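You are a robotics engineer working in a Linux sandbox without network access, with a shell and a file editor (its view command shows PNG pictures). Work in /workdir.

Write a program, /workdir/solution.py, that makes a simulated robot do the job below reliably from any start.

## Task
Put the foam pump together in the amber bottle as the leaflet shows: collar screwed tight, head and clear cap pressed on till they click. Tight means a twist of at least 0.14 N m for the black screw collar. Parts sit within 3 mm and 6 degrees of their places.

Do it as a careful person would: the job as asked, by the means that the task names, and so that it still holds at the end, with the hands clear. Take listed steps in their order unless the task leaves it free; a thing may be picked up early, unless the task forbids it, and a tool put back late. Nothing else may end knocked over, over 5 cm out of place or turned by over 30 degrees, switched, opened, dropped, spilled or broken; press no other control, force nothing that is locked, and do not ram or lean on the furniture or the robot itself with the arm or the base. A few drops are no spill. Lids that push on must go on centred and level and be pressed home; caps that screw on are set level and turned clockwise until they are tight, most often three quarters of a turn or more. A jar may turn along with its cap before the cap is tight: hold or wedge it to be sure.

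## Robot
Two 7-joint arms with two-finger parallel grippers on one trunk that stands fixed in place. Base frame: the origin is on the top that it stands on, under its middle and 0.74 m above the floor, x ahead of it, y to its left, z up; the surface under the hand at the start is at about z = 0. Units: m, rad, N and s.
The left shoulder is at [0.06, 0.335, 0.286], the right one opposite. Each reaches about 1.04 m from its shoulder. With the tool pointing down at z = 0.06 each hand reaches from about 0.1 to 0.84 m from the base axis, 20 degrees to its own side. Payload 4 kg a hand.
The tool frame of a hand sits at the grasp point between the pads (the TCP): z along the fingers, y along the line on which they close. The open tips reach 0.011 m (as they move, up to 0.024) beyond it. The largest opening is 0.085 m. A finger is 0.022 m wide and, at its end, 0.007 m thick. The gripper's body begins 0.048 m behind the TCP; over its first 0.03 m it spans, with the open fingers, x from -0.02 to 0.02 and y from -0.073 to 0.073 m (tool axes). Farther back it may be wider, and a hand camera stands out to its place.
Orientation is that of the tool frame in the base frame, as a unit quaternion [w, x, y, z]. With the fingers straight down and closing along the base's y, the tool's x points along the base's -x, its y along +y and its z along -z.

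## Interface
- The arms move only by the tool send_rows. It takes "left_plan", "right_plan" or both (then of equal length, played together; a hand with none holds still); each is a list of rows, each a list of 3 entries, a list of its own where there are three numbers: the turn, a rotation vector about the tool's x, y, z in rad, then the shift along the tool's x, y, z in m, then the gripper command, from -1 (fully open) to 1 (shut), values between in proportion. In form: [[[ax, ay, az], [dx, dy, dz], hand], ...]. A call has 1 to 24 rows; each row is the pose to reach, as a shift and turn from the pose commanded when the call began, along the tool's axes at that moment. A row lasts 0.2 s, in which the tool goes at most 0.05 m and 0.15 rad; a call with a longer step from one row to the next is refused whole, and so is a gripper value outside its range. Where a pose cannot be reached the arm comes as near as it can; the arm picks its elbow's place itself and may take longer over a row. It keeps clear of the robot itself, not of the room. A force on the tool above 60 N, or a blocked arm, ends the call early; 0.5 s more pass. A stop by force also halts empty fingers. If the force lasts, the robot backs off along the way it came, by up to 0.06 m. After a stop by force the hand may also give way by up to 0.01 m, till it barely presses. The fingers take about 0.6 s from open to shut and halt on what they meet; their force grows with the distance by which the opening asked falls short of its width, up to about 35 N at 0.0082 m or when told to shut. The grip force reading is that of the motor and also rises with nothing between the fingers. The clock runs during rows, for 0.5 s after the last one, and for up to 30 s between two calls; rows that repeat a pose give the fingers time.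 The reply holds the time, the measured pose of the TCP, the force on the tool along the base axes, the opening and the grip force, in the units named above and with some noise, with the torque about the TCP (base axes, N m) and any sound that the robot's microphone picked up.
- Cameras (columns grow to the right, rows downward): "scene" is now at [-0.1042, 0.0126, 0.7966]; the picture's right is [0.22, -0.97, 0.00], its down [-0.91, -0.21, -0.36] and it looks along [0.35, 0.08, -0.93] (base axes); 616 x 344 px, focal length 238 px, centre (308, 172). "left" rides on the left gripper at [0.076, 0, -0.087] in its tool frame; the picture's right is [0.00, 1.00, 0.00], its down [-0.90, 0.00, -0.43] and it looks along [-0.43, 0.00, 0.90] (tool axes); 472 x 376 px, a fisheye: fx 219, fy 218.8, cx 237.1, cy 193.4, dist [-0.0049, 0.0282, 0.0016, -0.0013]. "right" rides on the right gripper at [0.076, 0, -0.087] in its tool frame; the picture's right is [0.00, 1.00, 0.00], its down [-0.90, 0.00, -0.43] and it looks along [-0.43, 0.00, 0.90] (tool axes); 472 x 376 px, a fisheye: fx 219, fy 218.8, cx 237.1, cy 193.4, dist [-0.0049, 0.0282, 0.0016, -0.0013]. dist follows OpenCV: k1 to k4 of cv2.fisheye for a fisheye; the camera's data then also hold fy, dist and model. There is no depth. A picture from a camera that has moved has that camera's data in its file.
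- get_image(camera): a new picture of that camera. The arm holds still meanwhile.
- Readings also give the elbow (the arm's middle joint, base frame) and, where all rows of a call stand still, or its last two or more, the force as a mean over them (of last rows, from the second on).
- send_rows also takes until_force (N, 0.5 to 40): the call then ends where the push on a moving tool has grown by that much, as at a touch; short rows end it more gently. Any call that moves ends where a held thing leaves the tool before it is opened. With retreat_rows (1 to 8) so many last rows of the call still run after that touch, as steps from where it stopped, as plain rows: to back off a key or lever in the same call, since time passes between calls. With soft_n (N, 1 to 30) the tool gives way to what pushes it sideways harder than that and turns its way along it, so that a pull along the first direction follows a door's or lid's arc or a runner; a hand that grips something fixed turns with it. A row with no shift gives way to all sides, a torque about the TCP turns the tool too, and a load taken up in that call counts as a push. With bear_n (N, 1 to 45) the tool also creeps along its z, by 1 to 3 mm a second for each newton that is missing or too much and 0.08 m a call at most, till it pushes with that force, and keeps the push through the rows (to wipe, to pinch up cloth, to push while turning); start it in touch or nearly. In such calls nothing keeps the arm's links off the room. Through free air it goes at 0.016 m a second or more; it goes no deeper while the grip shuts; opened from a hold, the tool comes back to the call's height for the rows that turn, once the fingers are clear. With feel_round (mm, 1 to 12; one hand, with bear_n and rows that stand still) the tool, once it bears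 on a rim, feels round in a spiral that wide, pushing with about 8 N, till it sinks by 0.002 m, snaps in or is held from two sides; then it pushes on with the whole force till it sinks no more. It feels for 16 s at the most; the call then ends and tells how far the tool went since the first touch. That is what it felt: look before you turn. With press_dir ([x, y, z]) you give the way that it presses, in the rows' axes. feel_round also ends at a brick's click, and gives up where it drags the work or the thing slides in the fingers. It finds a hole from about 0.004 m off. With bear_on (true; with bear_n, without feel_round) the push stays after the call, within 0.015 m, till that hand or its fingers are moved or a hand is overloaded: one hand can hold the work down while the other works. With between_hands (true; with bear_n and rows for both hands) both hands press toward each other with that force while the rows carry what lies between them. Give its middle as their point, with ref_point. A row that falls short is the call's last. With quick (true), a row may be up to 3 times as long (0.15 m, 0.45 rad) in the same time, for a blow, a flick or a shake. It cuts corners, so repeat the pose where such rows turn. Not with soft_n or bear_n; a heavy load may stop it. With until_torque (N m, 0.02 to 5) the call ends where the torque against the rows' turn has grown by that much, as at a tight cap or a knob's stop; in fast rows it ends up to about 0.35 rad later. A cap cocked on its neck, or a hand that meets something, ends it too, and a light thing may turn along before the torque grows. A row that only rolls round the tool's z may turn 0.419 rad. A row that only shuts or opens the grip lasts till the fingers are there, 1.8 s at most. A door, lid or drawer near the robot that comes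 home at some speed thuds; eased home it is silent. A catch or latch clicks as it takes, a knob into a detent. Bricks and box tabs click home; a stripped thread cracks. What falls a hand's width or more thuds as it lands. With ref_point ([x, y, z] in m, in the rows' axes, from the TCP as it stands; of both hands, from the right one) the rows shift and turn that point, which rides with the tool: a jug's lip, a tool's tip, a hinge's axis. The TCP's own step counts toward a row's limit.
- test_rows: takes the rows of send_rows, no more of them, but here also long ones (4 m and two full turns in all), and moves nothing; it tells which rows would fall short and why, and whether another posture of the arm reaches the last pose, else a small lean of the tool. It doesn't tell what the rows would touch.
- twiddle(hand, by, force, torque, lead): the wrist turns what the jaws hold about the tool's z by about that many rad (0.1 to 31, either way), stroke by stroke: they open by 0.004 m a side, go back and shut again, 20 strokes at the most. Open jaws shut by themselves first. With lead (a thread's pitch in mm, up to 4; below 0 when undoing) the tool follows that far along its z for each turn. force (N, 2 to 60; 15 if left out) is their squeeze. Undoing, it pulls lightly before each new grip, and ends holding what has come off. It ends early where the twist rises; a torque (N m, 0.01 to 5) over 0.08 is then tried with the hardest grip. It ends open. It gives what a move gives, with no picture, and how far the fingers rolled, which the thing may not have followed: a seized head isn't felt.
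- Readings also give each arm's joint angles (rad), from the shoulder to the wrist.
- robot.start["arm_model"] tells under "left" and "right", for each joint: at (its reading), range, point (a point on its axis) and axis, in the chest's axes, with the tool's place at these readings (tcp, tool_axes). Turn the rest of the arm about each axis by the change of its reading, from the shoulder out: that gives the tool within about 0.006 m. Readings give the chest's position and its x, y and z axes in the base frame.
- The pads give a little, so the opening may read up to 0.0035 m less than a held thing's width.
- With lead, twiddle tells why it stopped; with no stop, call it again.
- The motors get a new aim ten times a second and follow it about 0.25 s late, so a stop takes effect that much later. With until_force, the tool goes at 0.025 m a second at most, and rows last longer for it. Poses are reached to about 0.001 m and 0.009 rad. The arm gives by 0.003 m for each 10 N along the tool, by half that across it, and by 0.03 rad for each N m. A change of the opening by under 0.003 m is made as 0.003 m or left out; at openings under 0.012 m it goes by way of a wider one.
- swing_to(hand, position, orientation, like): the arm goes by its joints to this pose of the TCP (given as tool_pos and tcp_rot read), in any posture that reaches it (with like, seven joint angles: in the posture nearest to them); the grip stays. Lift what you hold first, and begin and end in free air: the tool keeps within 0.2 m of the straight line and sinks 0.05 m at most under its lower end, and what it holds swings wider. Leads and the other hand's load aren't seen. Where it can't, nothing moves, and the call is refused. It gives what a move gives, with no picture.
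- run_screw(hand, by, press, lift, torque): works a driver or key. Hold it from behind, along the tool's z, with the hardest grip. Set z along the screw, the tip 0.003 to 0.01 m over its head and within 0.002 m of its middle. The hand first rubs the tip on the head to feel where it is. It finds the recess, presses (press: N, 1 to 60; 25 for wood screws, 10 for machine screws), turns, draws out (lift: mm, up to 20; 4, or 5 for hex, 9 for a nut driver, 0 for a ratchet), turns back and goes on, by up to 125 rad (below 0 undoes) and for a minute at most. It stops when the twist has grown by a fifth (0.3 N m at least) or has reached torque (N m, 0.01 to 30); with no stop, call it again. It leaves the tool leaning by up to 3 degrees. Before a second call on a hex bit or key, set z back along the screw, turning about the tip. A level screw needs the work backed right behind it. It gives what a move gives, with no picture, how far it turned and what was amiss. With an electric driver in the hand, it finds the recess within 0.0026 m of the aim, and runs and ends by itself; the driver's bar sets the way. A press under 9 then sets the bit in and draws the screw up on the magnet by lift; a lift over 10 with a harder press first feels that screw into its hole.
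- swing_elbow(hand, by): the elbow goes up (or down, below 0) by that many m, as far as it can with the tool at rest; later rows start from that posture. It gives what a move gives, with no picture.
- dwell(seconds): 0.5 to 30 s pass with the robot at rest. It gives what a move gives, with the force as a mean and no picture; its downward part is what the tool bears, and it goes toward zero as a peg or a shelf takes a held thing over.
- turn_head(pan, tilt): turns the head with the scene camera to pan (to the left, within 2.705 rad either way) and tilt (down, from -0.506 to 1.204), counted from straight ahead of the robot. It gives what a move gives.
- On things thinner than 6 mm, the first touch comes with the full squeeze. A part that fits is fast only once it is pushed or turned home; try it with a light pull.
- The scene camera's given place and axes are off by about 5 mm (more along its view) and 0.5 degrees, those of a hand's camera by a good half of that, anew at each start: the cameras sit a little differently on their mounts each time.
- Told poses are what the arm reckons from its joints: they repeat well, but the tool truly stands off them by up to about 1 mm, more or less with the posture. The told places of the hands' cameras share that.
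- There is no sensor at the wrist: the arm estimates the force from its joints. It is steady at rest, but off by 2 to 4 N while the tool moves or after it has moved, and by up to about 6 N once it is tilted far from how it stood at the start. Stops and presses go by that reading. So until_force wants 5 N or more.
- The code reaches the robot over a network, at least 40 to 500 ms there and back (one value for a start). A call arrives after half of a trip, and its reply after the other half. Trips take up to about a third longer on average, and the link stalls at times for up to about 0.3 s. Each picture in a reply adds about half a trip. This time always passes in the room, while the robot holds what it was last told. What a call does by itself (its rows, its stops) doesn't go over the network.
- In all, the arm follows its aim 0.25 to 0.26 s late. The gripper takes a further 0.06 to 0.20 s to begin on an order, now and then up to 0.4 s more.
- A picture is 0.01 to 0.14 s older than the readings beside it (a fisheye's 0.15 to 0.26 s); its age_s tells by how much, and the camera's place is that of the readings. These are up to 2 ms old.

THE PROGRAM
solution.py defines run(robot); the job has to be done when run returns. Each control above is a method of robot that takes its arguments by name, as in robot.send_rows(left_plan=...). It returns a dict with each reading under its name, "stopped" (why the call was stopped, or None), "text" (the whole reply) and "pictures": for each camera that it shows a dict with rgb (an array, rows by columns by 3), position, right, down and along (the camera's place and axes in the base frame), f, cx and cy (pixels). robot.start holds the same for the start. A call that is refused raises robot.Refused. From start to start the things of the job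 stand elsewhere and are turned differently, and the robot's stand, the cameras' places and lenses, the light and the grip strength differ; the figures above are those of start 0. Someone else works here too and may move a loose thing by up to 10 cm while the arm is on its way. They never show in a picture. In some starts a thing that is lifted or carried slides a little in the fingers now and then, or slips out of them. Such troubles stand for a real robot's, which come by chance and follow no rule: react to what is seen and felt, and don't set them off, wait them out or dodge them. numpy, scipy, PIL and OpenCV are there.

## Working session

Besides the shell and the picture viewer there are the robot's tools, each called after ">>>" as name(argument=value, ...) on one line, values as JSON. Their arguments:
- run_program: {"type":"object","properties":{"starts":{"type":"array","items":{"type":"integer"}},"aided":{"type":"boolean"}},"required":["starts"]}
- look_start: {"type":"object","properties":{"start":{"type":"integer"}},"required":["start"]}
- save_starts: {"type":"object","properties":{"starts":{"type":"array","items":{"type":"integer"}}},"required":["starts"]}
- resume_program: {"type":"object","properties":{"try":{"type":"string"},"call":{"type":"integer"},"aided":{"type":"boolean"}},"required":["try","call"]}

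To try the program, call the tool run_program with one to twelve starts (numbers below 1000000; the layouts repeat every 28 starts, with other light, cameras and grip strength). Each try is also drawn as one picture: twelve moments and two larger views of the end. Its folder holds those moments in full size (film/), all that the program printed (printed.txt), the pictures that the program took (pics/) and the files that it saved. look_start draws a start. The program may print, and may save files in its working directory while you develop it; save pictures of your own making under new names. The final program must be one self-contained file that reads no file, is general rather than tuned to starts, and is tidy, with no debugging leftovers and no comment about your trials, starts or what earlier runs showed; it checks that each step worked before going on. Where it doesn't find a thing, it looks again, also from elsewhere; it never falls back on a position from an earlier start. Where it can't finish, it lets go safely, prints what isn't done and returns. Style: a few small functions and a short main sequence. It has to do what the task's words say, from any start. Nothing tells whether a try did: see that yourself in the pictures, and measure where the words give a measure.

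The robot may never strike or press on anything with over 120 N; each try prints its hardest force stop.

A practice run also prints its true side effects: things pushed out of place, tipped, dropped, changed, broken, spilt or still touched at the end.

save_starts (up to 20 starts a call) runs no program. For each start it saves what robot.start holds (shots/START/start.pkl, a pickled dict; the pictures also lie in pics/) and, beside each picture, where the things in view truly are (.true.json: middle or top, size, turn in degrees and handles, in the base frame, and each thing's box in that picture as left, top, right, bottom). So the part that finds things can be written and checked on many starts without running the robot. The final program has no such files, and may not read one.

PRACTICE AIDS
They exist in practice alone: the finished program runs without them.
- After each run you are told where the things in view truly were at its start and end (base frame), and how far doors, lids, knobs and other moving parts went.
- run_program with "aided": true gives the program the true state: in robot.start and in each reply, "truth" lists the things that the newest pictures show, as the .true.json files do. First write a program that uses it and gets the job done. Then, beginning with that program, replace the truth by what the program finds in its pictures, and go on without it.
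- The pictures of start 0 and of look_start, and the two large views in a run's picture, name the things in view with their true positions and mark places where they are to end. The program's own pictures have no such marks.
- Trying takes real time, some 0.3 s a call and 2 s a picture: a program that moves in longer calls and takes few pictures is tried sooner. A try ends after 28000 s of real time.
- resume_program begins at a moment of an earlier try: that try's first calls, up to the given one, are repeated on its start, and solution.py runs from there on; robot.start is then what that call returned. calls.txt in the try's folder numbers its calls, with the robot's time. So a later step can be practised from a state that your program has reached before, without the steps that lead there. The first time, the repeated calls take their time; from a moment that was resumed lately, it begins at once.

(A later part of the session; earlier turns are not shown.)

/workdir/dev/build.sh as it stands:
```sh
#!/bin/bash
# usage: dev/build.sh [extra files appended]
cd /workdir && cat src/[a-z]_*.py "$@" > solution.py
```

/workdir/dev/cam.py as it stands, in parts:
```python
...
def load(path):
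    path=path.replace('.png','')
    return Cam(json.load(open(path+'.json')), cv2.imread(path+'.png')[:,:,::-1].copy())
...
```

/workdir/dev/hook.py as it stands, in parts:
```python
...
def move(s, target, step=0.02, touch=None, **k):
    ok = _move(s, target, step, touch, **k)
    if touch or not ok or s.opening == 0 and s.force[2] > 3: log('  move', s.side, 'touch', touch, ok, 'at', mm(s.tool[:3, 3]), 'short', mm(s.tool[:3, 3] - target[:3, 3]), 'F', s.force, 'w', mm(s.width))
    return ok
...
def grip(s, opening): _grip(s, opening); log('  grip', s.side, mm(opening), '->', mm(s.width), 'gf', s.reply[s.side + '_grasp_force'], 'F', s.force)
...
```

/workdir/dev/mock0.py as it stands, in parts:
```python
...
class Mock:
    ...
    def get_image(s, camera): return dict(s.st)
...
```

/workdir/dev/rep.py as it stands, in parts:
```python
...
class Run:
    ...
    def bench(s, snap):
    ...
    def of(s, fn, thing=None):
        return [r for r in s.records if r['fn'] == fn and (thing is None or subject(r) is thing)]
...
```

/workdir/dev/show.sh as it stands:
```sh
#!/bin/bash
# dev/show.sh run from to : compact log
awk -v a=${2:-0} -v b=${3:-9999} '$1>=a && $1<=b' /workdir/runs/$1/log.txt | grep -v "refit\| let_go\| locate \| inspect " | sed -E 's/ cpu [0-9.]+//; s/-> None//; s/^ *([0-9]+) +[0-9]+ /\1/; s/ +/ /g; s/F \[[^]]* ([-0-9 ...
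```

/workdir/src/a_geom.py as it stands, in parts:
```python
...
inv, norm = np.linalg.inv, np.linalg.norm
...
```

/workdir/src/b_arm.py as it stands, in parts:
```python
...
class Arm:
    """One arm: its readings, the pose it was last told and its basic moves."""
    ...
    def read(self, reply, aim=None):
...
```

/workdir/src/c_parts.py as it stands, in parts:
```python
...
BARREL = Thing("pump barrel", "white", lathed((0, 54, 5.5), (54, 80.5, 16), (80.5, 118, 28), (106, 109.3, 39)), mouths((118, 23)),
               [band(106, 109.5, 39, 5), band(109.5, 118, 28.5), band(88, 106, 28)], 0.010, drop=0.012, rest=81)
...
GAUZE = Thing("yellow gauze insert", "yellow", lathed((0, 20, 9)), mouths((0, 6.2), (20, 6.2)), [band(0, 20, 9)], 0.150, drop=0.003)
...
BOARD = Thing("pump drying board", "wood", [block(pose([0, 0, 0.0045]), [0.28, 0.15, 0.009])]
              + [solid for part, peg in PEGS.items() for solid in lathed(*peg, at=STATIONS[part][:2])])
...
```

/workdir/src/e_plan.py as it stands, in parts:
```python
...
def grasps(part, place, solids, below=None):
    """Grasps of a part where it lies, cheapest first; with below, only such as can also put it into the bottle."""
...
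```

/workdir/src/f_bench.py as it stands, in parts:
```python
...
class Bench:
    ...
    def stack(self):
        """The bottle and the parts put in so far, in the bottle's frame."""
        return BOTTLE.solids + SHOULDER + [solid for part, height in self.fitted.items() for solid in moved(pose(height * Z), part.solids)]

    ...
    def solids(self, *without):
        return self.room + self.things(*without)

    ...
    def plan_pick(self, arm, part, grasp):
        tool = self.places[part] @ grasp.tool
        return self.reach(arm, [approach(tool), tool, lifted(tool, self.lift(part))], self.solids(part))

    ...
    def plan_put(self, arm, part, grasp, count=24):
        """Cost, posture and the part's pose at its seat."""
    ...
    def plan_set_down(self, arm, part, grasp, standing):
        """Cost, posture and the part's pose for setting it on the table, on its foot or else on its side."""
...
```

```bash
cd /workdir && grep -n "pick barrel" runs/067_start{53,61}/log.txt | head -3; for r in 53 61; do dev/show.sh 067_start$r 0 9999 130 | awk '/add barrel/{p=1} p' | grep -v "^[0-9]* move.*False" | head -${N:-42}; done
```

```text
runs/067_start53/log.txt:41:  68   265  pick barrel left w39.0 g3.8 tilt -90 vert 18 h112 op 4
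runs/067_start61/log.txt:42:  81   251  pick barrel right w28.5 g2.4 tilt -45 vert 45 h126 op 9
runs/067_start61/log.txt:168: 346   572  pick barrel left w28.5 g2.3 tilt  60 vert 21 h126 op 9
63add barrel 
68 spot barrel -> True q0.32/905 [0.3 0.2 0.3] tilt 79/80
68 pick barrel left w39.0 g3.8 tilt -90 vert 18 h112 op 4
69 grip left [47.0] -> [47.1] gf 0.0 Fz -1.3
77 confirm barrel -> q0.35/531 [-1.8 0.9 0.3] tilt 79/80
79 move left touch 6.0 True at [147.6 -143.3 43.0] short [-0.5 -0.0 0.0] Fz 0.6 w [47.1]
80 grip left [34.0] -> [38.9] gf 29.8 Fz 0.4
81 put left 
89 watchers left -> 
91 check_hold left -> q0.23/957 [-1.3 1.9 -0.8] tilt 0/1
91 confirm bottle -> q0.17/713 [-0.4 -0.4 -0.5] tilt 0/0
93 SLID barrel [0.4 0.9 2.1] up in tool [1. 0. 0.] tilt 3 w 0.0389 in send_rows
96 check_hold left -> q0.29/651 [-3.9 2.2 -1.6] tilt 0/3
96 confirm bottle -> q0.33/1040 [-1.3 -0.8 -0.5] tilt 0/0
119 check_hold left -> q0.30/597 [-4.2 2.2 -0.9] tilt 0/4
119 confirm bottle -> q0.28/1023 [-0.7 -1.1 -0.5] tilt 0/1
121 SLID barrel [0.4 2.2 0.1] up in tool [1. 0. 0.] tilt 5 w 0.0389 in send_rows
142 SLID barrel [0.9 0.4 2.0] up in tool [1. 0. 0.] tilt 7 w 0.0389 in send_rows
148 SLID barrel [0.5 0.0 4.5] up in tool [1. 0.001 0.001] tilt 12 w 0.0389 in send_rows
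157 SLID barrel [-1.0 0.7 -3.1] up in tool [1. 0.002 0.003] tilt 9 w 0.0389 in send_rows
161 TRUTH moved barrel [0.168, 0.172, 0.079] -> [0.161, 0.172, 0.069] tilt 0
161 grip left [47.0] -> [47.6] gf 0.0 Fz 1.1
168 confirm bottle -> q0.25/1805 [-0.4 0.2 -0.5] tilt 0/0
168 spot_fitted barrel -> q0.37/751 [-0.7 0.2 -0.1] tilt 1/0 true [0.161, 0.172, 0.069]
168add spring 
173 spot spring -> True q0.26/158 [0.9 0.9 0.0] tilt 0/0
173 pick spring right w10.0 g1.0 tilt -0 vert 0 h 52 op 9
174 grip right [28.0] -> [27.6] gf 0.0 Fz -1.8
176 confirm spring -> q0.32/80 [0.9 0.7 0.0] tilt 0/0
178 move right touch 6.0 True at [112.4 -54.0 75.4] short [-0.5 0.3 -0.1] Fz -1.3 w [27.6]
179 grip right [7.0] -> [9.2] gf 30.2 Fz -0.7
180 put right 
183 watchers right -> 
185 check_hold right -> q0.24/195 [0.6 -0.7 0.6] tilt 0/0
185 confirm bottle -> q0.25/1405 [-0.8 0.7 -0.5] tilt 0/0
187 move right touch 6.0 True at [160.9 173.7 152.1] short [0.1 0.3 1.1] Fz 1.5 w [9.2]
188 TRUTH moved spring [0.161, 0.173, 0.11] -> [0.161, 0.173, 0.092] tilt 0
188 grip right [28.0] -> [28.1] gf 0.1 Fz 0.
194 confirm bottle -> q0.40/1672 [-0.3 0.5 -0.5] tilt 0/0
194 spot_fitted spring -> q0.29/93 [1.3 -3.2 10.3] tilt 7/0 true [0.161, 0.173, 0.092]
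194add piston 
199 spot piston -> True q0.37/424 [0.5 -0.5 0.0] tilt 0/0
73add barrel 
81 spot barrel -> True q0.40/1247 [-0.6 -0.8 -0.0] tilt 0/0
81 pick barrel right w28.5 g2.4 tilt -45 vert 45 h126 op 9
82 grip right [46.5] -> [46.4] gf 0.0 Fz 1.3
84 confirm barrel -> q0.42/367 [-0.7 1.4 -0.0] tilt 0/0
86 move right touch 6.0 True at [387.3 -451.5 148.6] short [0.3 0.3 0.4] Fz 1.6 w [46.4]
87 grip right [25.5] -> [28.0] gf 17.9 Fz 1.5
88 put right 
92 watchers right -> 
94 check_hold right -> q0.28/727 [-0.2 -0.4 -0.0] tilt 0/1
94 confirm bottle -> q0.21/515 [-0.4 0.6 -0.5] tilt 0/0
96 TRUTH moved seal [0.166, -0.217, 0.112] -> [0.164, -0.215, 0.113] tilt 2
96 SLID barrel [3.3 2.6 1.1] up in tool [ 0.705 0.002 -0.709] tilt 5 w 0.0284 in send_rows
99 check_hold right -> q0.16/427 [2.5 -3.1 -1.0] tilt 0/5
99 confirm bottle -> q0.24/464 [0.2 1.0 -0.5] tilt 0/1
107 SLID barrel [1.3 0.7 1.7] up in tool [ 0.705 0.002 -0.709] tilt 6 w 0.0284 in send_rows
122 check_hold right -> q0.18/429 [4.0 -4.0 -0.9] tilt 0/6
122 confirm bottle -> q0.24/474 [-0.2 0.6 -0.5] tilt 0/1
139 SLID barrel [2.8 -0.5 2.6] up in tool [ 0.708 -0. -0.706] tilt 10 w 0.028 in send_rows
168 SLID barrel [0.7 -1.7 -1.2] up in tool [ 0.708 -0.001 -0.706] tilt 10 w 0.028 in send_rows
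178 SLID barrel [1.8 -0.5 1.6] up in tool [ 0.705 0.004 -0.709] tilt 12 w 0.028 in send_rows
231 SLID barrel [-2.5 -1.4 -1.1] up in tool [ 0.705 0.004 -0.709] tilt 10 w 0.0276 in send_rows
231 TROUBLE it does not go in
231 recover barrel 
239 refused swing_to it found no way there; nothing moved
244 spot bottle -> True q0.23/1374 [-0.8 1.2 -0.5] tilt 0/0
244 put right 
247 watchers right -> parked
248 check_hold right -> q0.16/347 [8.7 -0.1 -1.9] tilt 0/10
248 confirm bottle -> [-0.8 1.2 -0.5] tilt 0/0
250 TRUTH moved bottle [0.166, -0.217, 0.057] -> [0.161, -0.212, 0.059] tilt 6
250 TRUTH moved seal [0.161, -0.218, 0.116] -> [0.157, -0.208, 0.114] tilt 6
250 SLID barrel [43.4 0.9 10.5] up in tool [ 0.711 -0.002 -0.704] tilt 58 w 0.0268 in send_rows
251 TRUTH moved bottle [0.161, -0.212, 0.059] -> [0.165, -0.216, 0.057] tilt 0
252 check_hold right -> q0.10/339 [47.1 -0.8 -25.1] tilt 0/57
252 confirm bottle -> [0.2 0.2 -0.5] tilt 0/0
274 check_hold right -> q0.09/354 [46.3 -0.6 -25.3] tilt 0/58
274 confirm bottle -> [0.2 0.2 -0.5] tilt 0/0
332 TROUBLE it does not go in
332 recover barrel 
334 TRUTH moved piston [0.211, -0.232, 0.009] -> [0.132, -0.31, 0.01] tilt 96
334 STOP swing_to stopped (right hand): the held thing left the tool; the commanded pose is now the measured one
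```

```bash
cd /workdir && cat > dev/exp20.py <<'E'

def run(robot):
    import pickle
    np.set_printoptions(precision=4, suppress=True, linewidth=200)
    start = pickle.load(open('/workdir/runs/067_start47/records.pkl', 'rb'))['start']
    robot.start.update({k: start[k] for k in ('arm_model', 'chest position')})
    arms = [Arm(robot, s, {}) for s in ('left', 'right')]
    arm = min(arms, key=lambda a: a.width); arm.opening = 0.0255
    robot.get_image(camera=arm.side)
    def say(s):
        print(s, arm.tool[:3, 3], 'F', arm.force, 'w', arm.width, [(t['name'][-6:], t['centre'], t['tilt']) for t in arm.reply.get('truth', []) if t['name'] in ('pump barrel', 'neck seal', 'amber bottle')])
    arm.move(arm.aim); say('start')
    arm.grip(0.036); say('open')
    arm.move(arm.aim); say('wait')
    arm.grip(0.046); say('open')
E
dev/build.sh dev/aid.py dev/exp20.py
```

```text
(no output)
```

>>> resume_program(try="067_start47", call=76, aided=true)

```text
start 47: the program ran to its end; ended at 274 s after 5 calls; force stops 0; side effects: fp barrel is still touched; picture: runs/068_start47/film.png
truly, at the start (base frame, m): amber bottle middle [0.197, 0.152, 0.057], turned -123.0 degrees; neck seal middle [0.112, 0.015, 0.026], turned -90.0 degrees; pump barrel middle [0.192, -0.195, 0.072], turned -90.0 degrees; pump spring middle [0.112, -0.055, 0.035], turned -90.0 degrees; teal piston middle [0.22, 0.098, 0.009], turned -4.0 degrees; yellow gauze insert middle [0.112, -0.125, 0.031], turned -90.0 degrees; black screw collar middle [0.192, -0.055, 0.028], turned -90.0 degrees; white pump head middle [0.057, -0.156, 0.011], turned -177.0 degrees; clear dust cap middle [0.192, -0.125, 0.036], turned -90.0 degrees; leaflet middle [0.435, 0.272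, 0.133], turned -89.0 degrees
truly, at the end (base frame, m): amber bottle middle [0.196, 0.153, 0.057], turned -123.0 degrees; neck seal middle [0.195, 0.154, 0.113], turned -119.0 degrees; pump barrel middle [0.194, 0.157, 0.087], turned -44.0 degrees; pump spring middle [0.112, -0.055, 0.035], turned -90.0 degrees; teal piston middle [0.22, 0.098, 0.009], turned -4.0 degrees; yellow gauze insert middle [0.112, -0.125, 0.031], turned -90.0 degrees; black screw collar middle [0.192, -0.055, 0.028], turned -90.0 degrees; white pump head middle [0.057, -0.156, 0.011], turned -177.0 degrees; clear dust cap middle [0.192, -0.125, 0.036], turned -90.0 degrees; pump drying board middle [0.152, -0.09, 0.047], turned -90.0 degrees; leaflet middle [0.435, 0.272, 0.133], turned -89.0 degrees
start [0.2521 0.0139 0.1856] F [-0.9  3.4 -3. ] w 0.0255 [('bottle', [0.196, 0.153, 0.057], 1), ('k seal', [0.195, 0.154, 0.113], 3), ('barrel', [0.194, 0.157, 0.087], 6)]
open [0.2521 0.0139 0.1856] F [-0.7  3.4 -2.8] w 0.0357 [('bottle', [0.196, 0.153, 0.057], 1), ('k seal', [0.195, 0.154, 0.113], 3), ('barrel', [0.194, 0.157, 0.087], 6)]
wait [0.2521 0.0139 0.1856] F [-0.9  3.4 -3.1] w 0.0357 [('bottle', [0.196, 0.153, 0.057], 1), ('k seal', [0.195, 0.154, 0.113], 3), ('barrel', [0.194, 0.157, 0.087], 6)]
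open [0.2521 0.0139 0.1856] F [-0.9  3.3 -3.1] w 0.0456 [('bottle', [0.196, 0.153, 0.057], 1), ('k seal', [0.195, 0.154, 0.113], 3), ('barrel', [0.194, 0.157, 0.087], 6)]
```

>>> resume_program(try="067_start61", call=96, aided=true)

```text
start 61: the program ran to its end; ended at 289 s after 5 calls; force stops 0; side effects: fp barrel is still touched; picture: runs/069_start61/film.png
truly, at the start (base frame, m): amber bottle middle [0.166, -0.217, 0.057], turned -41.0 degrees; neck seal middle [0.193, -0.338, 0.026], turned -49.0 degrees; pump barrel middle [0.391, -0.444, 0.072], turned -49.0 degrees; pump spring middle [0.239, -0.39, 0.035], turned -49.0 degrees; teal piston middle [0.211, -0.232, 0.009], turned 21.0 degrees; yellow gauze insert middle [0.284, -0.443, 0.031], turned -49.0 degrees; black screw collar middle [0.329, -0.306, 0.025], turned 82.0 degrees; white pump head middle [0.258, -0.421, 0.02], turned -122.0 degrees; clear dust cap middle [0.345, -0.391, 0.036], turned -49.0 degrees; leaflet middle [0.299, 0.044, 0.133], turned -49.0 degrees; pump drying board middle [0.292, -0.391, 0.047], turned -49.0 degrees
truly, at the end (base frame, m): amber bottle middle [0.165, -0.216, 0.057], turned -41.0 degrees; neck seal middle [0.164, -0.215, 0.113], turned -28.0 degrees; pump barrel middle [0.163, -0.213, 0.087], turned 51.0 degrees; teal piston middle [0.211, -0.232, 0.009], turned 21.0 degrees; black screw collar middle [0.329, -0.306, 0.025], turned 82.0 degrees; white pump head middle [0.257, -0.421, 0.02], turned -122.0 degrees; clear dust cap middle [0.345, -0.391, 0.036], turned -49.0 degrees; leaflet middle [0.299, 0.044, 0.133], turned -49.0 degrees; pump drying board middle [0.292, -0.391, 0.047], turned -49.0 degrees
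start [ 0.223  -0.0956  0.2145] F [ 1.7 -3.3  1.6] w 0.0252 [('bottle', [0.165, -0.216, 0.057], 1), ('k seal', [0.164, -0.215, 0.113], 2), ('barrel', [0.163, -0.213, 0.087], 5)]
open [ 0.223  -0.0956  0.2144] F [ 1.9 -3.4  1.6] w 0.036 [('bottle', [0.165, -0.216, 0.057], 1), ('k seal', [0.164, -0.215, 0.113], 2), ('barrel', [0.163, -0.213, 0.087], 5)]
wait [ 0.223  -0.0956  0.2144] F [ 1.8 -3.3  1.6] w 0.036 [('bottle', [0.165, -0.216, 0.057], 1), ('k seal', [0.164, -0.215, 0.113], 2), ('barrel', [0.163, -0.213, 0.087], 5)]
open [ 0.223  -0.0956  0.2144] F [ 1.8 -3.3  1.6] w 0.046 [('bottle', [0.165, -0.216, 0.057], 1), ('k seal', [0.164, -0.215, 0.113], 2), ('barrel', [0.163, -0.213, 0.087], 5)]
```

```bash
cd /workdir && sed -i 's/arm = min(arms, key=lambda a: a.width)/arm = max(arms, key=lambda a: robot.start[a.side + "_grasp_force"])/' dev/exp20.py && dev/build.sh dev/aid.py dev/exp20.py
```

```text
(no output)
```

>>> resume_program(try="067_start47", call=76, aided=true)

```text
start 47: the program ran to its end; ended at 274 s after 5 calls; force stops 0; side effects: none; picture: runs/070_start47/film.png
truly, at the start (base frame, m): amber bottle middle [0.197, 0.152, 0.057], turned -123.0 degrees; neck seal middle [0.112, 0.015, 0.026], turned -90.0 degrees; pump barrel middle [0.192, -0.195, 0.072], turned -90.0 degrees; pump spring middle [0.112, -0.055, 0.035], turned -90.0 degrees; teal piston middle [0.22, 0.098, 0.009], turned -4.0 degrees; yellow gauze insert middle [0.112, -0.125, 0.031], turned -90.0 degrees; black screw collar middle [0.192, -0.055, 0.028], turned -90.0 degrees; white pump head middle [0.057, -0.156, 0.011], turned -177.0 degrees; clear dust cap middle [0.192, -0.125, 0.036], turned -90.0 degrees; leaflet middle [0.435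, 0.272, 0.133], turned -89.0 degrees
truly, at the end (base frame, m): amber bottle middle [0.197, 0.152, 0.057], turned -123.0 degrees; neck seal middle [0.197, 0.151, 0.112], turned -124.0 degrees; pump barrel middle [0.194, 0.155, 0.075], turned -54.0 degrees; pump spring middle [0.112, -0.055, 0.035], turned -90.0 degrees; teal piston middle [0.22, 0.098, 0.009], turned -4.0 degrees; yellow gauze insert middle [0.112, -0.125, 0.031], turned -90.0 degrees; black screw collar middle [0.192, -0.055, 0.028], turned -90.0 degrees; white pump head middle [0.057, -0.156, 0.011], turned -177.0 degrees; clear dust cap middle [0.192, -0.125, 0.036], turned -90.0 degrees; pump drying board middle [0.152, -0.09, 0.047], turned -90.0 degrees; leaflet middle [0.435, 0.272, 0.133], turned -89.0 degrees
start [0.1952 0.1511 0.1618] F [-0.6 -0.7  0. ] w 0.0279 [('bottle', [0.196, 0.153, 0.057], 1), ('k seal', [0.195, 0.154, 0.113], 3), ('barrel', [0.194, 0.157, 0.087], 6)]
open [0.1955 0.1521 0.1619] F [-0.7 -0.5  0.2] w 0.0363 [('bottle', [0.197, 0.152, 0.057], 0), ('k seal', [0.197, 0.151, 0.112], 0), ('barrel', [0.194, 0.155, 0.075], 6)]
wait [0.1954 0.1521 0.1619] F [-0.8 -0.5  0.2] w 0.0363 [('bottle', [0.197, 0.152, 0.057], 0), ('k seal', [0.197, 0.151, 0.112], 0), ('barrel', [0.194, 0.155, 0.075], 6)]
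open [0.1954 0.152  0.1619] F [-0.7 -0.5  0.2] w 0.0465 [('bottle', [0.197, 0.152, 0.057], 0), ('k seal', [0.197, 0.151, 0.112], 0), ('barrel', [0.194, 0.155, 0.075], 6)]
```

>>> resume_program(try="067_start61", call=96, aided=true)

```text
start 61: the program ran to its end; ended at 289 s after 5 calls; force stops 0; side effects: none; picture: runs/071_start61/film.png
truly, at the start (base frame, m): amber bottle middle [0.166, -0.217, 0.057], turned -41.0 degrees; neck seal middle [0.193, -0.338, 0.026], turned -49.0 degrees; pump barrel middle [0.391, -0.444, 0.072], turned -49.0 degrees; pump spring middle [0.239, -0.39, 0.035], turned -49.0 degrees; teal piston middle [0.211, -0.232, 0.009], turned 21.0 degrees; yellow gauze insert middle [0.284, -0.443, 0.031], turned -49.0 degrees; black screw collar middle [0.329, -0.306, 0.025], turned 82.0 degrees; white pump head middle [0.258, -0.421, 0.02], turned -122.0 degrees; clear dust cap middle [0.345, -0.391, 0.036], turned -49.0 degrees; leaflet middle [0.299, 0.044, 0.133], turned -49.0 degrees; pump drying board middle [0.292, -0.391, 0.047], turned -49.0 degrees
truly, at the end (base frame, m): amber bottle middle [0.166, -0.217, 0.057], turned -41.0 degrees; neck seal middle [0.166, -0.217, 0.112], turned -29.0 degrees; pump barrel middle [0.165, -0.217, 0.069], turned 57.0 degrees; pump spring middle [0.239, -0.39, 0.035], turned -49.0 degrees; teal piston middle [0.211, -0.232, 0.009], turned 21.0 degrees; black screw collar middle [0.329, -0.306, 0.025], turned 82.0 degrees; white pump head middle [0.257, -0.421, 0.02], turned -122.0 degrees; clear dust cap middle [0.345, -0.391, 0.036], turned -49.0 degrees; leaflet middle [0.299, 0.044, 0.133], turned -49.0 degrees; pump drying board middle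 [0.292, -0.391, 0.047], turned -49.0 degrees
start [ 0.1739 -0.2178  0.1622] F [-0.3  0.7  0.1] w 0.028 [('bottle', [0.165, -0.216, 0.057], 1), ('k seal', [0.164, -0.215, 0.113], 2), ('barrel', [0.163, -0.212, 0.087], 5)]
open [ 0.1738 -0.2178  0.1621] F [-0.6  1.2  0.6] w 0.0364 [('bottle', [0.166, -0.217, 0.057], 0), ('k seal', [0.166, -0.217, 0.112], 0), ('barrel', [0.165, -0.217, 0.069], 0)]
wait [ 0.1739 -0.2178  0.1621] F [-0.4  1.1  0.5] w 0.0364 [('bottle', [0.166, -0.217, 0.057], 0), ('k seal', [0.166, -0.217, 0.112], 0), ('barrel', [0.165, -0.217, 0.069], 0)]
open [ 0.1739 -0.2178  0.1621] F [-0.5  1.1  0.6] w 0.0464 [('bottle', [0.166, -0.217, 0.057], 0), ('k seal', [0.166, -0.217, 0.112], 0), ('barrel', [0.165, -0.217, 0.069], 0)]
```

```bash
cd /workdir && dev/show.sh 067_start56 235 290 150 | head -50; dev/show.sh 067_start51 0 9999 150 | awk '/add gauze/{p=1} /add cap/{p=0} p' | grep -v "TRUTH" | head -70
```

```text
238 spot gauze -> True q0.22/128 [-0.2 0.0 0.0] tilt 0/0
238 pick gauze left w9.0 g0.6 tilt -0 vert 0 h 22 op 9
239 grip left [27.0] -> [27.1] gf 0.0 Fz 0.6
241 confirm gauze -> q0.15/66 [-0.2 0.6 0.0] tilt 0/0
243 move left touch 6.0 True at [112.0 -124.6 57.1] short [0.2 -0.2 -0.4] Fz -0.6 w [27.1]
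244 grip left [6.0] -> [9.1] gf 25.2 Fz 0.2
245 put left 
246 STOP swing_to stopped (left hand): the held thing left the tool; the commanded pose is now the measured one
246 SLID gauze [1.5 -13.1 122.2] up in tool [ 0.001 -0.002 -1. ] tilt 96 w 0.0053 in swing_to
246 heard thud
246 STOPPED swing left [ 1.733 0.621 0.412 1.784 -0.328 0.803 0.675] [ 0.956 -0.2 0.014 2.331 0.003 1.01 0.889] [[ 0.111 -0.124 0.098]
246 TROUBLE it slipped out of the fingers
246 recover gauze 
251 spot bottle -> True q0.19/1866 [0.7 -0.8 -0.5] tilt 0/0
256 spot gauze -> True q0.66/173 [0.4 -0.8 -0.5] tilt 90/90
256 recover gauze 
261 spot bottle -> True q0.20/1868 [0.8 -0.4 -0.5] tilt 0/0
266 spot gauze -> True q0.76/171 [0.1 0.0 -0.5] tilt 90/90
266 recover gauze 
271 spot bottle -> True q0.21/1813 [0.8 -0.2 -0.5] tilt 0/0
276 spot gauze -> True q0.73/153 [-0.2 0.1 -0.6] tilt 90/90
276 recover gauze 
281 spot bottle -> True q0.20/1868 [0.5 -0.2 -0.5] tilt 0/0
287 spot gauze -> True q0.64/171 [0.4 -0.4 -0.5] tilt 90/90
287 recover gauze 
266add gauze 
272 spot gauze -> True q0.21/131 [0.3 1.4 0.0] tilt 0/0
272 pick gauze left w9.0 g0.6 tilt -0 vert 0 h 22 op 9
273 grip left [27.0] -> [27.1] gf 0.1 Fz -1.6
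275 confirm gauze -> q0.17/71 [-0.0 1.8 0.0] tilt 0/0
277 move left touch 6.0 True at [112.2 -122.6 57.6] short [0.2 0.6 0.1] Fz 0.1 w [27.1]
278 grip left [6.0] -> [9.2] gf 33.9 Fz 0.3
279 put left 
280 STOP swing_to stopped (left hand): the held thing left the tool; the commanded pose is now the measured one
280 SLID gauze [3.7 3.9 96.2] up in tool [ 0.006 0.006 -1. ] tilt 0 w 0.0064 in swing_to
280 STOPPED swing left [ 1.637 0.607 0.271 1.78 -0.215 0.785 0.045] [ 0.834 -0.12 0.013 2.272 0.002 0.99 -0.037] [[ 0.112 -0.123 0.097]
280 TROUBLE it slipped out of the fingers
280 recover gauze 
286 spot bottle -> True q0.18/1911 [-0.2 0.3 -0.5] tilt 0/0
291 spot gauze -> True q0.36/163 [0.3 1.1 0.0] tilt 0/0
291 pick gauze left w9.0 g0.5 tilt -0 vert 0 h 20 op 9
292 grip left [27.0] -> [27.1] gf 0.1 Fz -0.6
294 confirm gauze -> q0.17/71 [0.0 1.3 0.0] tilt 0/0
296 move left touch 6.0 True at [156.0 -71.4 43.6] short [-0.0 0.3 0.1] Fz -0.2 w [27.1]
297 grip left [6.0] -> [9.2] gf 33.2 Fz -0.1
298 put left 
303 watchers left -> 
305 check_hold left -> q0.24/106 [-0.4 1.2 -0.3] tilt 0/0
305 confirm bottle -> q0.24/1430 [-1.0 0.3 -0.5] tilt 0/0
307 move left touch 6.0 False at [202.8 173.5 184.4] short [0.1 0.0 1.5] Fz 1.1 w [9.2]
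308 grip left [27.0] -> [26.9] gf 0.0 Fz 0.5
316 swing astray left [ 0.264 0.143 0.054 2.086 -0.29 1.41 0.267] [ 0.977 0.005 0.007 2.097 0.033 1.312 -0.378] got [ 0.698 0.014 -0.276 2.089 0.038 1
317 confirm bottle -> q0.22/1704 [-0.4 0.8 -0.5] tilt 0/0
317 spot_fitted gauze -> q0.24/174 [0.6 1.4 -0.6] tilt 6/0 true [0.204, 0.172, 0.16]
317add head 
323 spot head -> True q0.24/412 [-2.4 -4.5 -3.5] tilt 90/90
323 pick head left w24.0 g1.4 tilt-105 vert 15 h 16 op 9
324 grip left [42.0] -> [41.6] gf 0.0 Fz -1.3
327 confirm head -> q0.30/161 [-3.5 -4.0 -3.5] tilt 90/90
329 move left touch 6.0 True at [128.8 -160.6 36.4] short [0.3 -0.3 -0.5] Fz 0.2 w [41.6]
330 grip left [21.0] -> [31.3] gf 44.7 Fz 0.7
331 grip left [42.0] -> [41.6] gf 0.0 Fz 0.3
332 TROUBLE the fingers did not get hold of it
332 recover head 
340 spot bottle -> True q0.19/1933 [-0.1 0.0 -0.5] tilt 0/0
346 spot head -> True q0.22/419 [0.5 1.1 -0.4] tilt 90/88
346 pick head left w30.5 g2.0 tilt-105 vert 15 h 23 op 9
347 grip left [48.5] -> [48.8] gf 0.0 Fz -0.2
350 confirm head -> q0.33/197 [-0.8 0.8 -0.4] tilt 90/88
352 move left touch 6.0 True at [135.4 -161.1 38.3] short [-0.3 0.4 -0.5] Fz 0.4 w [48.8]
353 grip left [21.5] -> [30.8] gf 38.8 Fz 0.8
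354 put left 
356 refused swing_to it found no way there; nothing moved
358 refused swing_to it found no way there; nothing moved
363 watchers left -> 
365 check_hold left -> q0.28/432 [-0.3 -0.6 -1.9] tilt 0/1
365 confirm bottle -> q0.18/996 [1.1 -0.8 -0.5] tilt 0/0
367 move left touch 6.0 True at [211.7 188.9 174.0] short [-0.6 0.1 1.5] Fz 1.1 w [30.8]
368 move left touch 18.0 True at [210.4 188.5 168.9] short [-1.3 -0.4 5.9] Fz 10.5 w [30.8]
369 move left touch None False at [210.4 188.7 169.4] short [-1.3 -0.2 6.4] Fz -1.7 w [48.8]
369 grip left [48.5] -> [48.8] gf 0.1 Fz -1.7
378 confirm bottle -> q0.19/1711 [0.2 -0.8 -0.5] tilt 0/0
378 spot_fitted head -> q0.34/491 [0.1 -0.9 -1.1] tilt 3/4 true [0.208, 0.172, 0.167]
378 press_home head 
379 grip right [0.0] -> [0.0] gf 39.2 Fz 1.4
382 confirm bottle -> q0.18/758 [0.4 -0.4 -0.5] tilt 0/0
388 move right touch None True at [203.7 173.0 206.2] short [-0.7 0.4 0.9] Fz 3.1 w [0.0]
389 move right touch None True at [203.6 172.8 205.7] short [-0.8 0.2 2.4] Fz 6.4 w [0.0]
390 move right touch None True at [204.5 172.6 205.4] short [-1.0 0.4 4.1] Fz 8.8 w [0.0]
391 move right touch None True at [204.3 172.4 204.6] short [-1.2 0.4 5.3] Fz 10.4 w [0.0]
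392 move right touch None True at [204.2 172.9 204.4] short [-1.6 0.8 7.1] Fz 13.3 w [0.0]
393 move right touch None True at [204.7 172.7 204.1] short [-1.6 1.2 8.8] Fz 16.1 w [0.0]
394 move right touch None True at [203.8 172.8 203.5] short [-2.2 1.8 10.2] Fz 18.9 w [0.0]
395 move right touch None True at [204.5 172.3 203.6] short [-2.3 1.8 12.3] Fz 21.5 w [0.0]
396 move right touch None True at [204.3 172.2 203.1] short [-2.5 1.7 13.8] Fz 23.9 w [0.0]
```

```bash
cd /workdir && cat > /tmp/t72.py <<'E'
exec(open('/workdir/dev/rep.py').read())
r=Run('067_start56'); rec=[x for x in r.records if x['call']==261][0]; b=r.bench(rec['args'][0][1])
part=GAUZE; P=b.places[part]; print(P, inv(b.places[BOARD])@P[:,3])
for below in (b.stack(), None):
    gs=list(grasps(part,P,b.solids(part),below)); print(len(gs))
    for g in gs[:12]:
        T=P@g.tool
        print('  c%.1f op%.0f'%(g.cost,1000*g.opening),T[:3,2],T[:3,1],T[:3,3],[bool(b.plan_pick(a,part,g)) for a in b.arms],[bool(b.plan_put(a,part,g,3)) if below else [bool(b.plan_set_down(a,part,g,s)) for s in (1,0)] for a in b.arms])
E
python3 /tmp/t72.py
```

```text
[[-0.046 -0.481  0.875  0.157]
 [ 0.082  0.871  0.484 -0.041]
 [-0.996  0.094 -0.     0.013]
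 [ 0.     0.     0.     1.   ]] [-0.049  0.005  0.013  1.   ]
0
0
```

```bash
cd /workdir && for r in 064_start45 064_start49 067_start51 067_start56 067_start60 067_start61 059_start30; do echo == $r; grep -A7 "STOP.*held thing left" runs/$r/log.txt | grep -v "recover\|refit\|locate\|TROUBLE" | cut -c1-220 | head -16; grep "spot barrel\|spot gauze" runs/$r/log.txt | head -0; done; python3 - <<'E'
exec(open('/workdir/dev/rep.py').read())
for n,c,p in (('064_start49',80,BARREL),('067_start51',0,BARREL),('067_start51',280,GAUZE),('067_start56',246,GAUZE),('067_start60',0,BARREL)):
    r=Run(n); print(n,p.name,[(x['call'],x['truth'][p.name]['centre'],x['truth'][p.name]['tilt']) for x in r.of('spot',p) if p.name in x['truth']][1:3])
E
```

```text
== 064_start45
  89   269     STOP swing_to stopped (left hand): the held thing left the tool; the commanded pose is now the measured one
  89   269     SLID barrel [206.8 -171.7 789.9] up in tool [ 0.061  0.121 -0.991] tilt 38 w 0.034 in swing_to
  89   269     heard thud
  89   269   STOPPED swing left [ 1.117  1.04  -1.052  1.51   1.065  1.417  1.614] [ 1.238  0.706 -0.992  1.386  0.484  1.452  1.535] [[ 0.096 -0.163  0.086]
 [-0.047 -0.118  0.241]]
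== 064_start49
  80   263     STOP swing_to stopped (left hand): the held thing left the tool; the commanded pose is now the measured one
  80   263     SLID barrel [-185.6 138.9 179.0] up in tool [ 0.464 -0.454 -0.761] tilt 143 w 0.0257 in swing_to
  80   263     heard thud
  80   263   STOPPED swing left [ 0.829  0.374 -0.304  1.389 -0.019  0.695  0.997] [ 0.526 -0.331 -0.932  1.82   0.233  0.954 -0.623] [[ 0.353 -0.253  0.389]
 [ 0.127 -0.052  0.436]]
  80   263   STOPPED swing left [ 0.829  0.374 -0.304  1.389 -0.019  0.695  0.997] [ 0.223 -1.036 -1.559  2.252  0.485  1.213 -2.243] [[ 0.353 -0.253  0.389]
 [ 0.125  0.158  0.37 ]]
== 067_start51
  77   258     STOP send_rows stopped in row 12 (right hand): the held thing left the tool; the commanded pose is now the measured one
  82   268    spot bottle -> True q0.47/1226 [0.4 -0.8 -0.5] tilt 0/0 cpu 0.7
--
 280   822     STOP swing_to stopped (left hand): the held thing left the tool; the commanded pose is now the measured one
 280   822     SLID gauze [3.7 3.9 96.2] up in tool [ 0.006  0.006 -1.   ] tilt 0 w 0.0064 in swing_to
 280   822   STOPPED swing left [ 1.637  0.607  0.271  1.78  -0.215  0.785  0.045] [ 0.834 -0.12   0.013  2.272  0.002  0.99  -0.037] [[ 0.112 -0.123  0.097]
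 [ 0.204  0.174  0.221]]
== 067_start56
 246   822     STOP swing_to stopped (left hand): the held thing left the tool; the commanded pose is now the measured one
 246   822     SLID gauze [1.5 -13.1 122.2] up in tool [ 0.001 -0.002 -1.   ] tilt 96 w 0.0053 in swing_to
 246   822     heard thud
 246   822   STOPPED swing left [ 1.733  0.621  0.412  1.784 -0.328  0.803  0.675] [ 0.956 -0.2    0.014  2.331  0.003  1.01   0.889] [[ 0.111 -0.124  0.098]
 [ 0.167  0.182  0.221]]
== 067_start60
  86   262     STOP swing_to stopped (right hand): the held thing left the tool; the commanded pose is now the measured one
  86   262     SLID barrel [-36.2 30.3 151.7] up in tool [ 0.037 -0.298 -0.954] tilt 81 w 0.0255 in swing_to
  86   262   STOPPED swing right [ 0.23   0.689  0.716  1.913 -0.513  0.66  -0.639] [ 0.059  0.227  0.556  1.776 -0.766  0.938 -0.39 ] [[ 0.482 -0.478  0.076]
 [ 0.565 -0.392  0.318]]
  87   264      TRUTH moved barrel [0.542, -0.338, 0.012] -> [0.562, -0.32, 0.012] tilt 81
== 067_start61
 334   534      STOP swing_to stopped (right hand): the held thing left the tool; the commanded pose is now the measured one
 334   534      SLID barrel [-177.1 -22.1 34.3] up in tool [ 0.405  0.173 -0.898] tilt 82 w 0.0252 in swing_to
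 334   534    STOPPED swing right [ 2.496 -0.899  1.255  1.937  0.314  1.607  1.728] [ 2.118 -0.994  1.392  2.268  0.564  1.22   1.858] [[ 0.219 -0.192  0.291]
 [ 0.245 -0.251  0.172]]
 335   536      TRUTH moved barrel [0.358, -0.258, 0.013] -> [0.363, -0.252, 0.012] tilt 81
 337   536    spot bottle -> True q0.45/650 [-0.1 0.6 -0.5] tilt 0/0 cpu 0.4
== 059_start30
  77   270     STOP send_rows stopped in row 6 (left hand): the held thing left the tool; the commanded pose is now the measured one
  77   270     move left touch None False at [166.1 -260.2 77.2] short [0.0 0.1 0.2] F [-0.5  0.3  0. ] w [25.1]
  77   270  put left 
  79   277     SLID barrel [681.2 55.0 196.3] up in tool [ 0.298 -0.227 -0.927] tilt 81 w 0.0251 in swing_to
  80   283     SLID barrel [16.3 -820.9 -313.8] up in tool [-0.824  0.222 -0.521] tilt 81 w 0.0251 in swing_to
  81   288     SLID barrel [171.9 541.7 378.4] up in tool [-0.722 -0.662 -0.199] tilt 81 w 0.0251 in swing_to
  82   290     SLID barrel [-130.9 -442.9 -243.5] up in tool [-1.  0.  0.] tilt 81 w 0.0251 in swing_to
  85   306   watch_hand left ->    cpu 0.5
--
 533  1692     STOP send_rows stopped in row 16 (left hand): the held thing left the tool; the commanded pose is now the measured one
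 533  1692     SLID head [4.8 -1.4 7.3] up in tool [0.966 0.    0.258] tilt 30 w 0.0201 in send_rows
 533  1692     move left touch 12 False at [121.5 171.4 169.2] short [-0.2 -0.1 -0.2] F [-0.8  2.6 -4.3] w [20.1]
 534  1694     SLID head [-44.0 2.1 -9.8] up in tool [0.967 0.001 0.255] tilt 35 w 0.0201 in send_rows
 541  1727    spot_board  -> None q0.17/949 [-0.1 3.4] yaw -91.1 cpu 0.2
064_start49 pump barrel [(67, [0.223, -0.202, 0.018], 80), (91, [0.348, -0.093, 0.012], 81)]
067_start51 pump barrel [(69, [0.192, -0.195, 0.072], 0), (89, [0.192, -0.195, 0.072], 0)]
067_start51 yellow gauze insert [(272, [0.112, -0.125, 0.031], 0), (291, [0.156, -0.073, 0.019], 0)]
067_start56 yellow gauze insert [(238, [0.112, -0.125, 0.031], 0), (256, [0.166, -0.036, 0.014], 90)]
067_start60 pump barrel [(78, [0.472, -0.42, 0.012], 81), (98, [0.562, -0.32, 0.012], 81)]
```

```bash
cd /workdir
for r in 63 55; do dev/show.sh 067_start$r 0 9999 150 | awk '/screw_tight/{p=1} /add gauze/{p=0} p' | grep -v "TRUTH moved \(barrel\|piston\|collar\|seal\|spring\)\| grip \|twiddle {" | head -60; echo; done
```

```text
177 screw_tight 
183 confirm bottle -> q0.19/1300 [-3.5 -0.5 -0.5] tilt 0/0
185 move left touch 6.0 True at [179.5 108.8 46.5] short [-0.3 -0.3 0.4] Fz 1.7 w [85.1]
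186 slide_bottle left 
187 move left touch 18.0 True at [179.4 108.8 46.6] short [-0.4 -0.3 0.5] Fz 1.7 w [55.7]
187 twist_collar right 
191 confirm bottle -> q0.15/993 [0.6 0.8 -0.5] tilt 0/0
193 move right touch 6.0 True at [193.0 109.1 137.8] short [0.4 0.3 -0.1] Fz 1.2 w [70.4]
196 twist_collar right 
199 TROUBLE the amber bottle is no longer where it was
199 confirm bottle -> q-0.04/1010 [5.6 -1.2 -3.5] tilt 0/10
200 TRUTH moved bottle [0.187, 0.11, 0.06] -> [0.197, 0.109, 0.057] tilt 0
201 recover collar 
213 spot bottle -> True q0.20/1546 [-0.2 0.8 -0.5] tilt 0/0
218 confirm bottle -> q0.22/1828 [-0.5 0.0 -0.5] tilt 0/0
218 spot_fitted collar -> q0.23/1167 [-0.6 -0.0 -0.5] tilt 1/0 true [0.197, 0.109, 0.125]
218 screw_tight 
225 confirm bottle -> q0.20/1286 [-3.9 -0.4 -0.5] tilt 0/0
227 move left touch 6.0 True at [184.2 108.8 45.9] short [-0.1 -0.2 -0.2] Fz 3. w [85.1]
228 slide_bottle left 
229 move left touch 18.0 True at [184.1 108.8 46.0] short [-0.2 -0.2 -0.1] Fz 3.1 w [54.4]
229 twist_collar right 
233 confirm bottle -> q0.16/982 [-0.1 1.3 -0.5] tilt 0/0
235 move right touch 6.0 True at [196.8 109.1 135.7] short [-0.1 -0.2 -0.6] Fz -0.2 w [70.4]
238 twist_collar right 
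243 TROUBLE the amber bottle is no longer where it was
243 confirm bottle -> q-0.04/967 [3.9 -0.7 -3.5] tilt 0/10
244 TRUTH moved bottle [0.193, 0.11, 0.06] -> [0.203, 0.109, 0.057] tilt 0
245 recover collar 
257 spot bottle -> True q0.22/1886 [-0.4 0.2 -0.5] tilt 0/0
261 confirm bottle -> q0.19/1833 [0.0 0.8 -0.5] tilt 0/0
261 spot_fitted collar -> q0.22/1166 [-0.1 0.8 -0.0] tilt 0/0 true [0.203, 0.109, 0.123]
261 screw_tight 
275 confirm bottle -> q0.15/1294 [-3.6 -0.4 -0.5] tilt 0/0
277 move left touch 6.0 True at [190.5 109.2 45.8] short [-0.2 0.3 -0.3] Fz 2.3 w [85.1]
278 slide_bottle left 
279 move left touch 18.0 True at [190.4 109.1 45.8] short [-0.3 0.2 -0.3] Fz 2.1 w [54.1]
279 twist_collar right 
283 confirm bottle -> q0.16/982 [-0.4 0.6 -0.5] tilt 0/0
285 move right touch 6.0 True at [202.6 109.7 134.8] short [-0.0 0.1 -0.1] Fz -0.2 w [70.1]
288 twist_collar right 
292 TROUBLE the amber bottle is no longer where it was
292 confirm bottle -> q-0.03/931 [11.6 -0.4 -4.5] tilt 0/12
293 TRUTH moved bottle [0.191, 0.11, 0.061] -> [0.202, 0.109, 0.057] tilt 1
293 move left touch None False at [184.2 110.1 48.8] short [-6.5 1.2 2.7] Fz 2.4 w [85.1]
294 recover collar 
308 spot bottle -> True q0.21/1837 [0.5 0.6 -0.5] tilt 0/0
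312 confirm bottle -> q0.21/1800 [0.2 0.3 -0.5] tilt 0/0
312 spot_fitted collar -> q0.24/1212 [0.3 0.4 -0.0] tilt 0/0 true [0.203, 0.109, 0.122]
312 screw_tight 
324 confirm bottle -> q0.15/1293 [-3.3 -0.6 -0.5] tilt 0/0
326 move left touch 6.0 True at [190.9 109.2 46.1] short [-0.0 0.5 -0.0] Fz 3.2 w [85.1]
327 slide_bottle left 
328 move left touch 18.0 True at [190.8 109.2 46.2] short [-0.1 0.5 0.1] Fz 3. w [54.1]
328 twist_collar right 
332 confirm bottle -> q0.16/986 [0.1 0.9 -0.5] tilt 0/0
334 move right touch 6.0 True at [203.1 109.9 133.0] short [-0.0 0.0 -0.5] Fz 0.4 w [70.1]
335 STOP twiddle the twist at the wrist rose to the torque asked for
339 slide_bottle left 
340 move left touch 18.0 True at [190.8 108.7 47.5] short [-0.1 0.0 1.4] Fz 6.2 w [54.1]

192 screw_tight 
202 swing astray left [ 0.693 -0.703 0.691 1.827 0.464 1.33 2.478] [ 2.563 0.004 -0.126 2.223 -2.45 -1.709 0.255] got [ 2.335 0.005 -0.354 2.218 -2.44
206 confirm bottle -> q0.17/1321 [-3.2 -0.6 -0.5] tilt 0/0
208 move left touch 6.0 True at [153.7 140.7 45.9] short [-0.5 0.3 -0.2] Fz 3.5 w [84.9]
209 slide_bottle left 
210 move left touch 18.0 True at [153.7 140.7 45.9] short [-0.5 0.3 -0.2] Fz 3.7 w [54.9]
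210 twist_collar right 
214 confirm bottle -> q0.20/996 [0.7 0.4 -0.5] tilt 0/0
216 move right touch 6.0 True at [166.8 142.3 137.9] short [0.1 -0.1 -0.0] Fz 0.8 w [70.4]
219 twist_collar right 
223 TROUBLE the amber bottle is no longer where it was
223 confirm bottle -> q0.05/966 [1.7 0.4 -1.5] tilt 0/5
224 TRUTH moved bottle [0.165, 0.142, 0.058] -> [0.17, 0.142, 0.057] tilt 0
225 recover collar 
228 swing astray left [ 2.637 1.021 -0.086 2.248 -2.651 -0.988 -0.489] [ 2.452 -0.772 -0.926 2.316 -1.482 -1.12 0.261] got [ 2.981 -0.365 -0.935 2.313
240 spot bottle -> True q0.18/1913 [0.2 0.1 -0.5] tilt 0/0
245 confirm bottle -> q0.26/1865 [0.8 0.6 -0.5] tilt 0/0
245 spot_fitted collar -> q0.31/1262 [0.7 0.6 0.5] tilt 0/0 true [0.17, 0.142, 0.125]
245 screw_tight 
256 confirm bottle -> q0.17/1322 [-2.9 -0.9 -0.5] tilt 0/0
258 move left touch 6.0 True at [158.8 140.0 46.1] short [0.3 0.2 -0.0] Fz 4.1 w [84.9]
259 slide_bottle left 
260 move left touch 18.0 True at [158.7 140.0 46.1] short [0.2 0.2 -0.0] Fz 4.4 w [54.9]
260 twist_collar right 
264 confirm bottle -> q0.20/994 [0.9 -0.1 -0.5] tilt 0/0
266 move right touch 6.0 True at [171.0 141.0 137.3] short [0.1 -0.9 -0.2] Fz 0.4 w [70.4]
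269 twist_collar right 
272 confirm bottle -> q0.23/958 [-0.3 -0.1 -0.5] tilt 0/0
274 move right touch 6.0 True at [169.4 141.9 133.2] short [-0.3 0.0 0.1] Fz 0.2 w [69.1]
275 STOP twiddle the twist at the wrist rose to the torque asked for
279 slide_bottle left 
280 move left touch 18.0 True at [158.5 140.0 46.3] short [0.0 0.2 0.2] Fz 4.2 w [54.2]
285 swing astray left [ 2.428 0.033 0.175 2.309 -2.297 -1.295 -0.702] [ 2.477 0.036 0.564 2.316 -2.066 -0.978 -0.188] got [ 2.22 0.038 0.293 2.311 -2.
292 confirm bottle -> q0.22/1808 [-1.2 -0.5 -0.5] tilt 0/0
292 spot_fitted collar -> q0.25/1155 [-1.2 -0.6 0.7] tilt 1/0 true [0.17, 0.142, 0.119]
```

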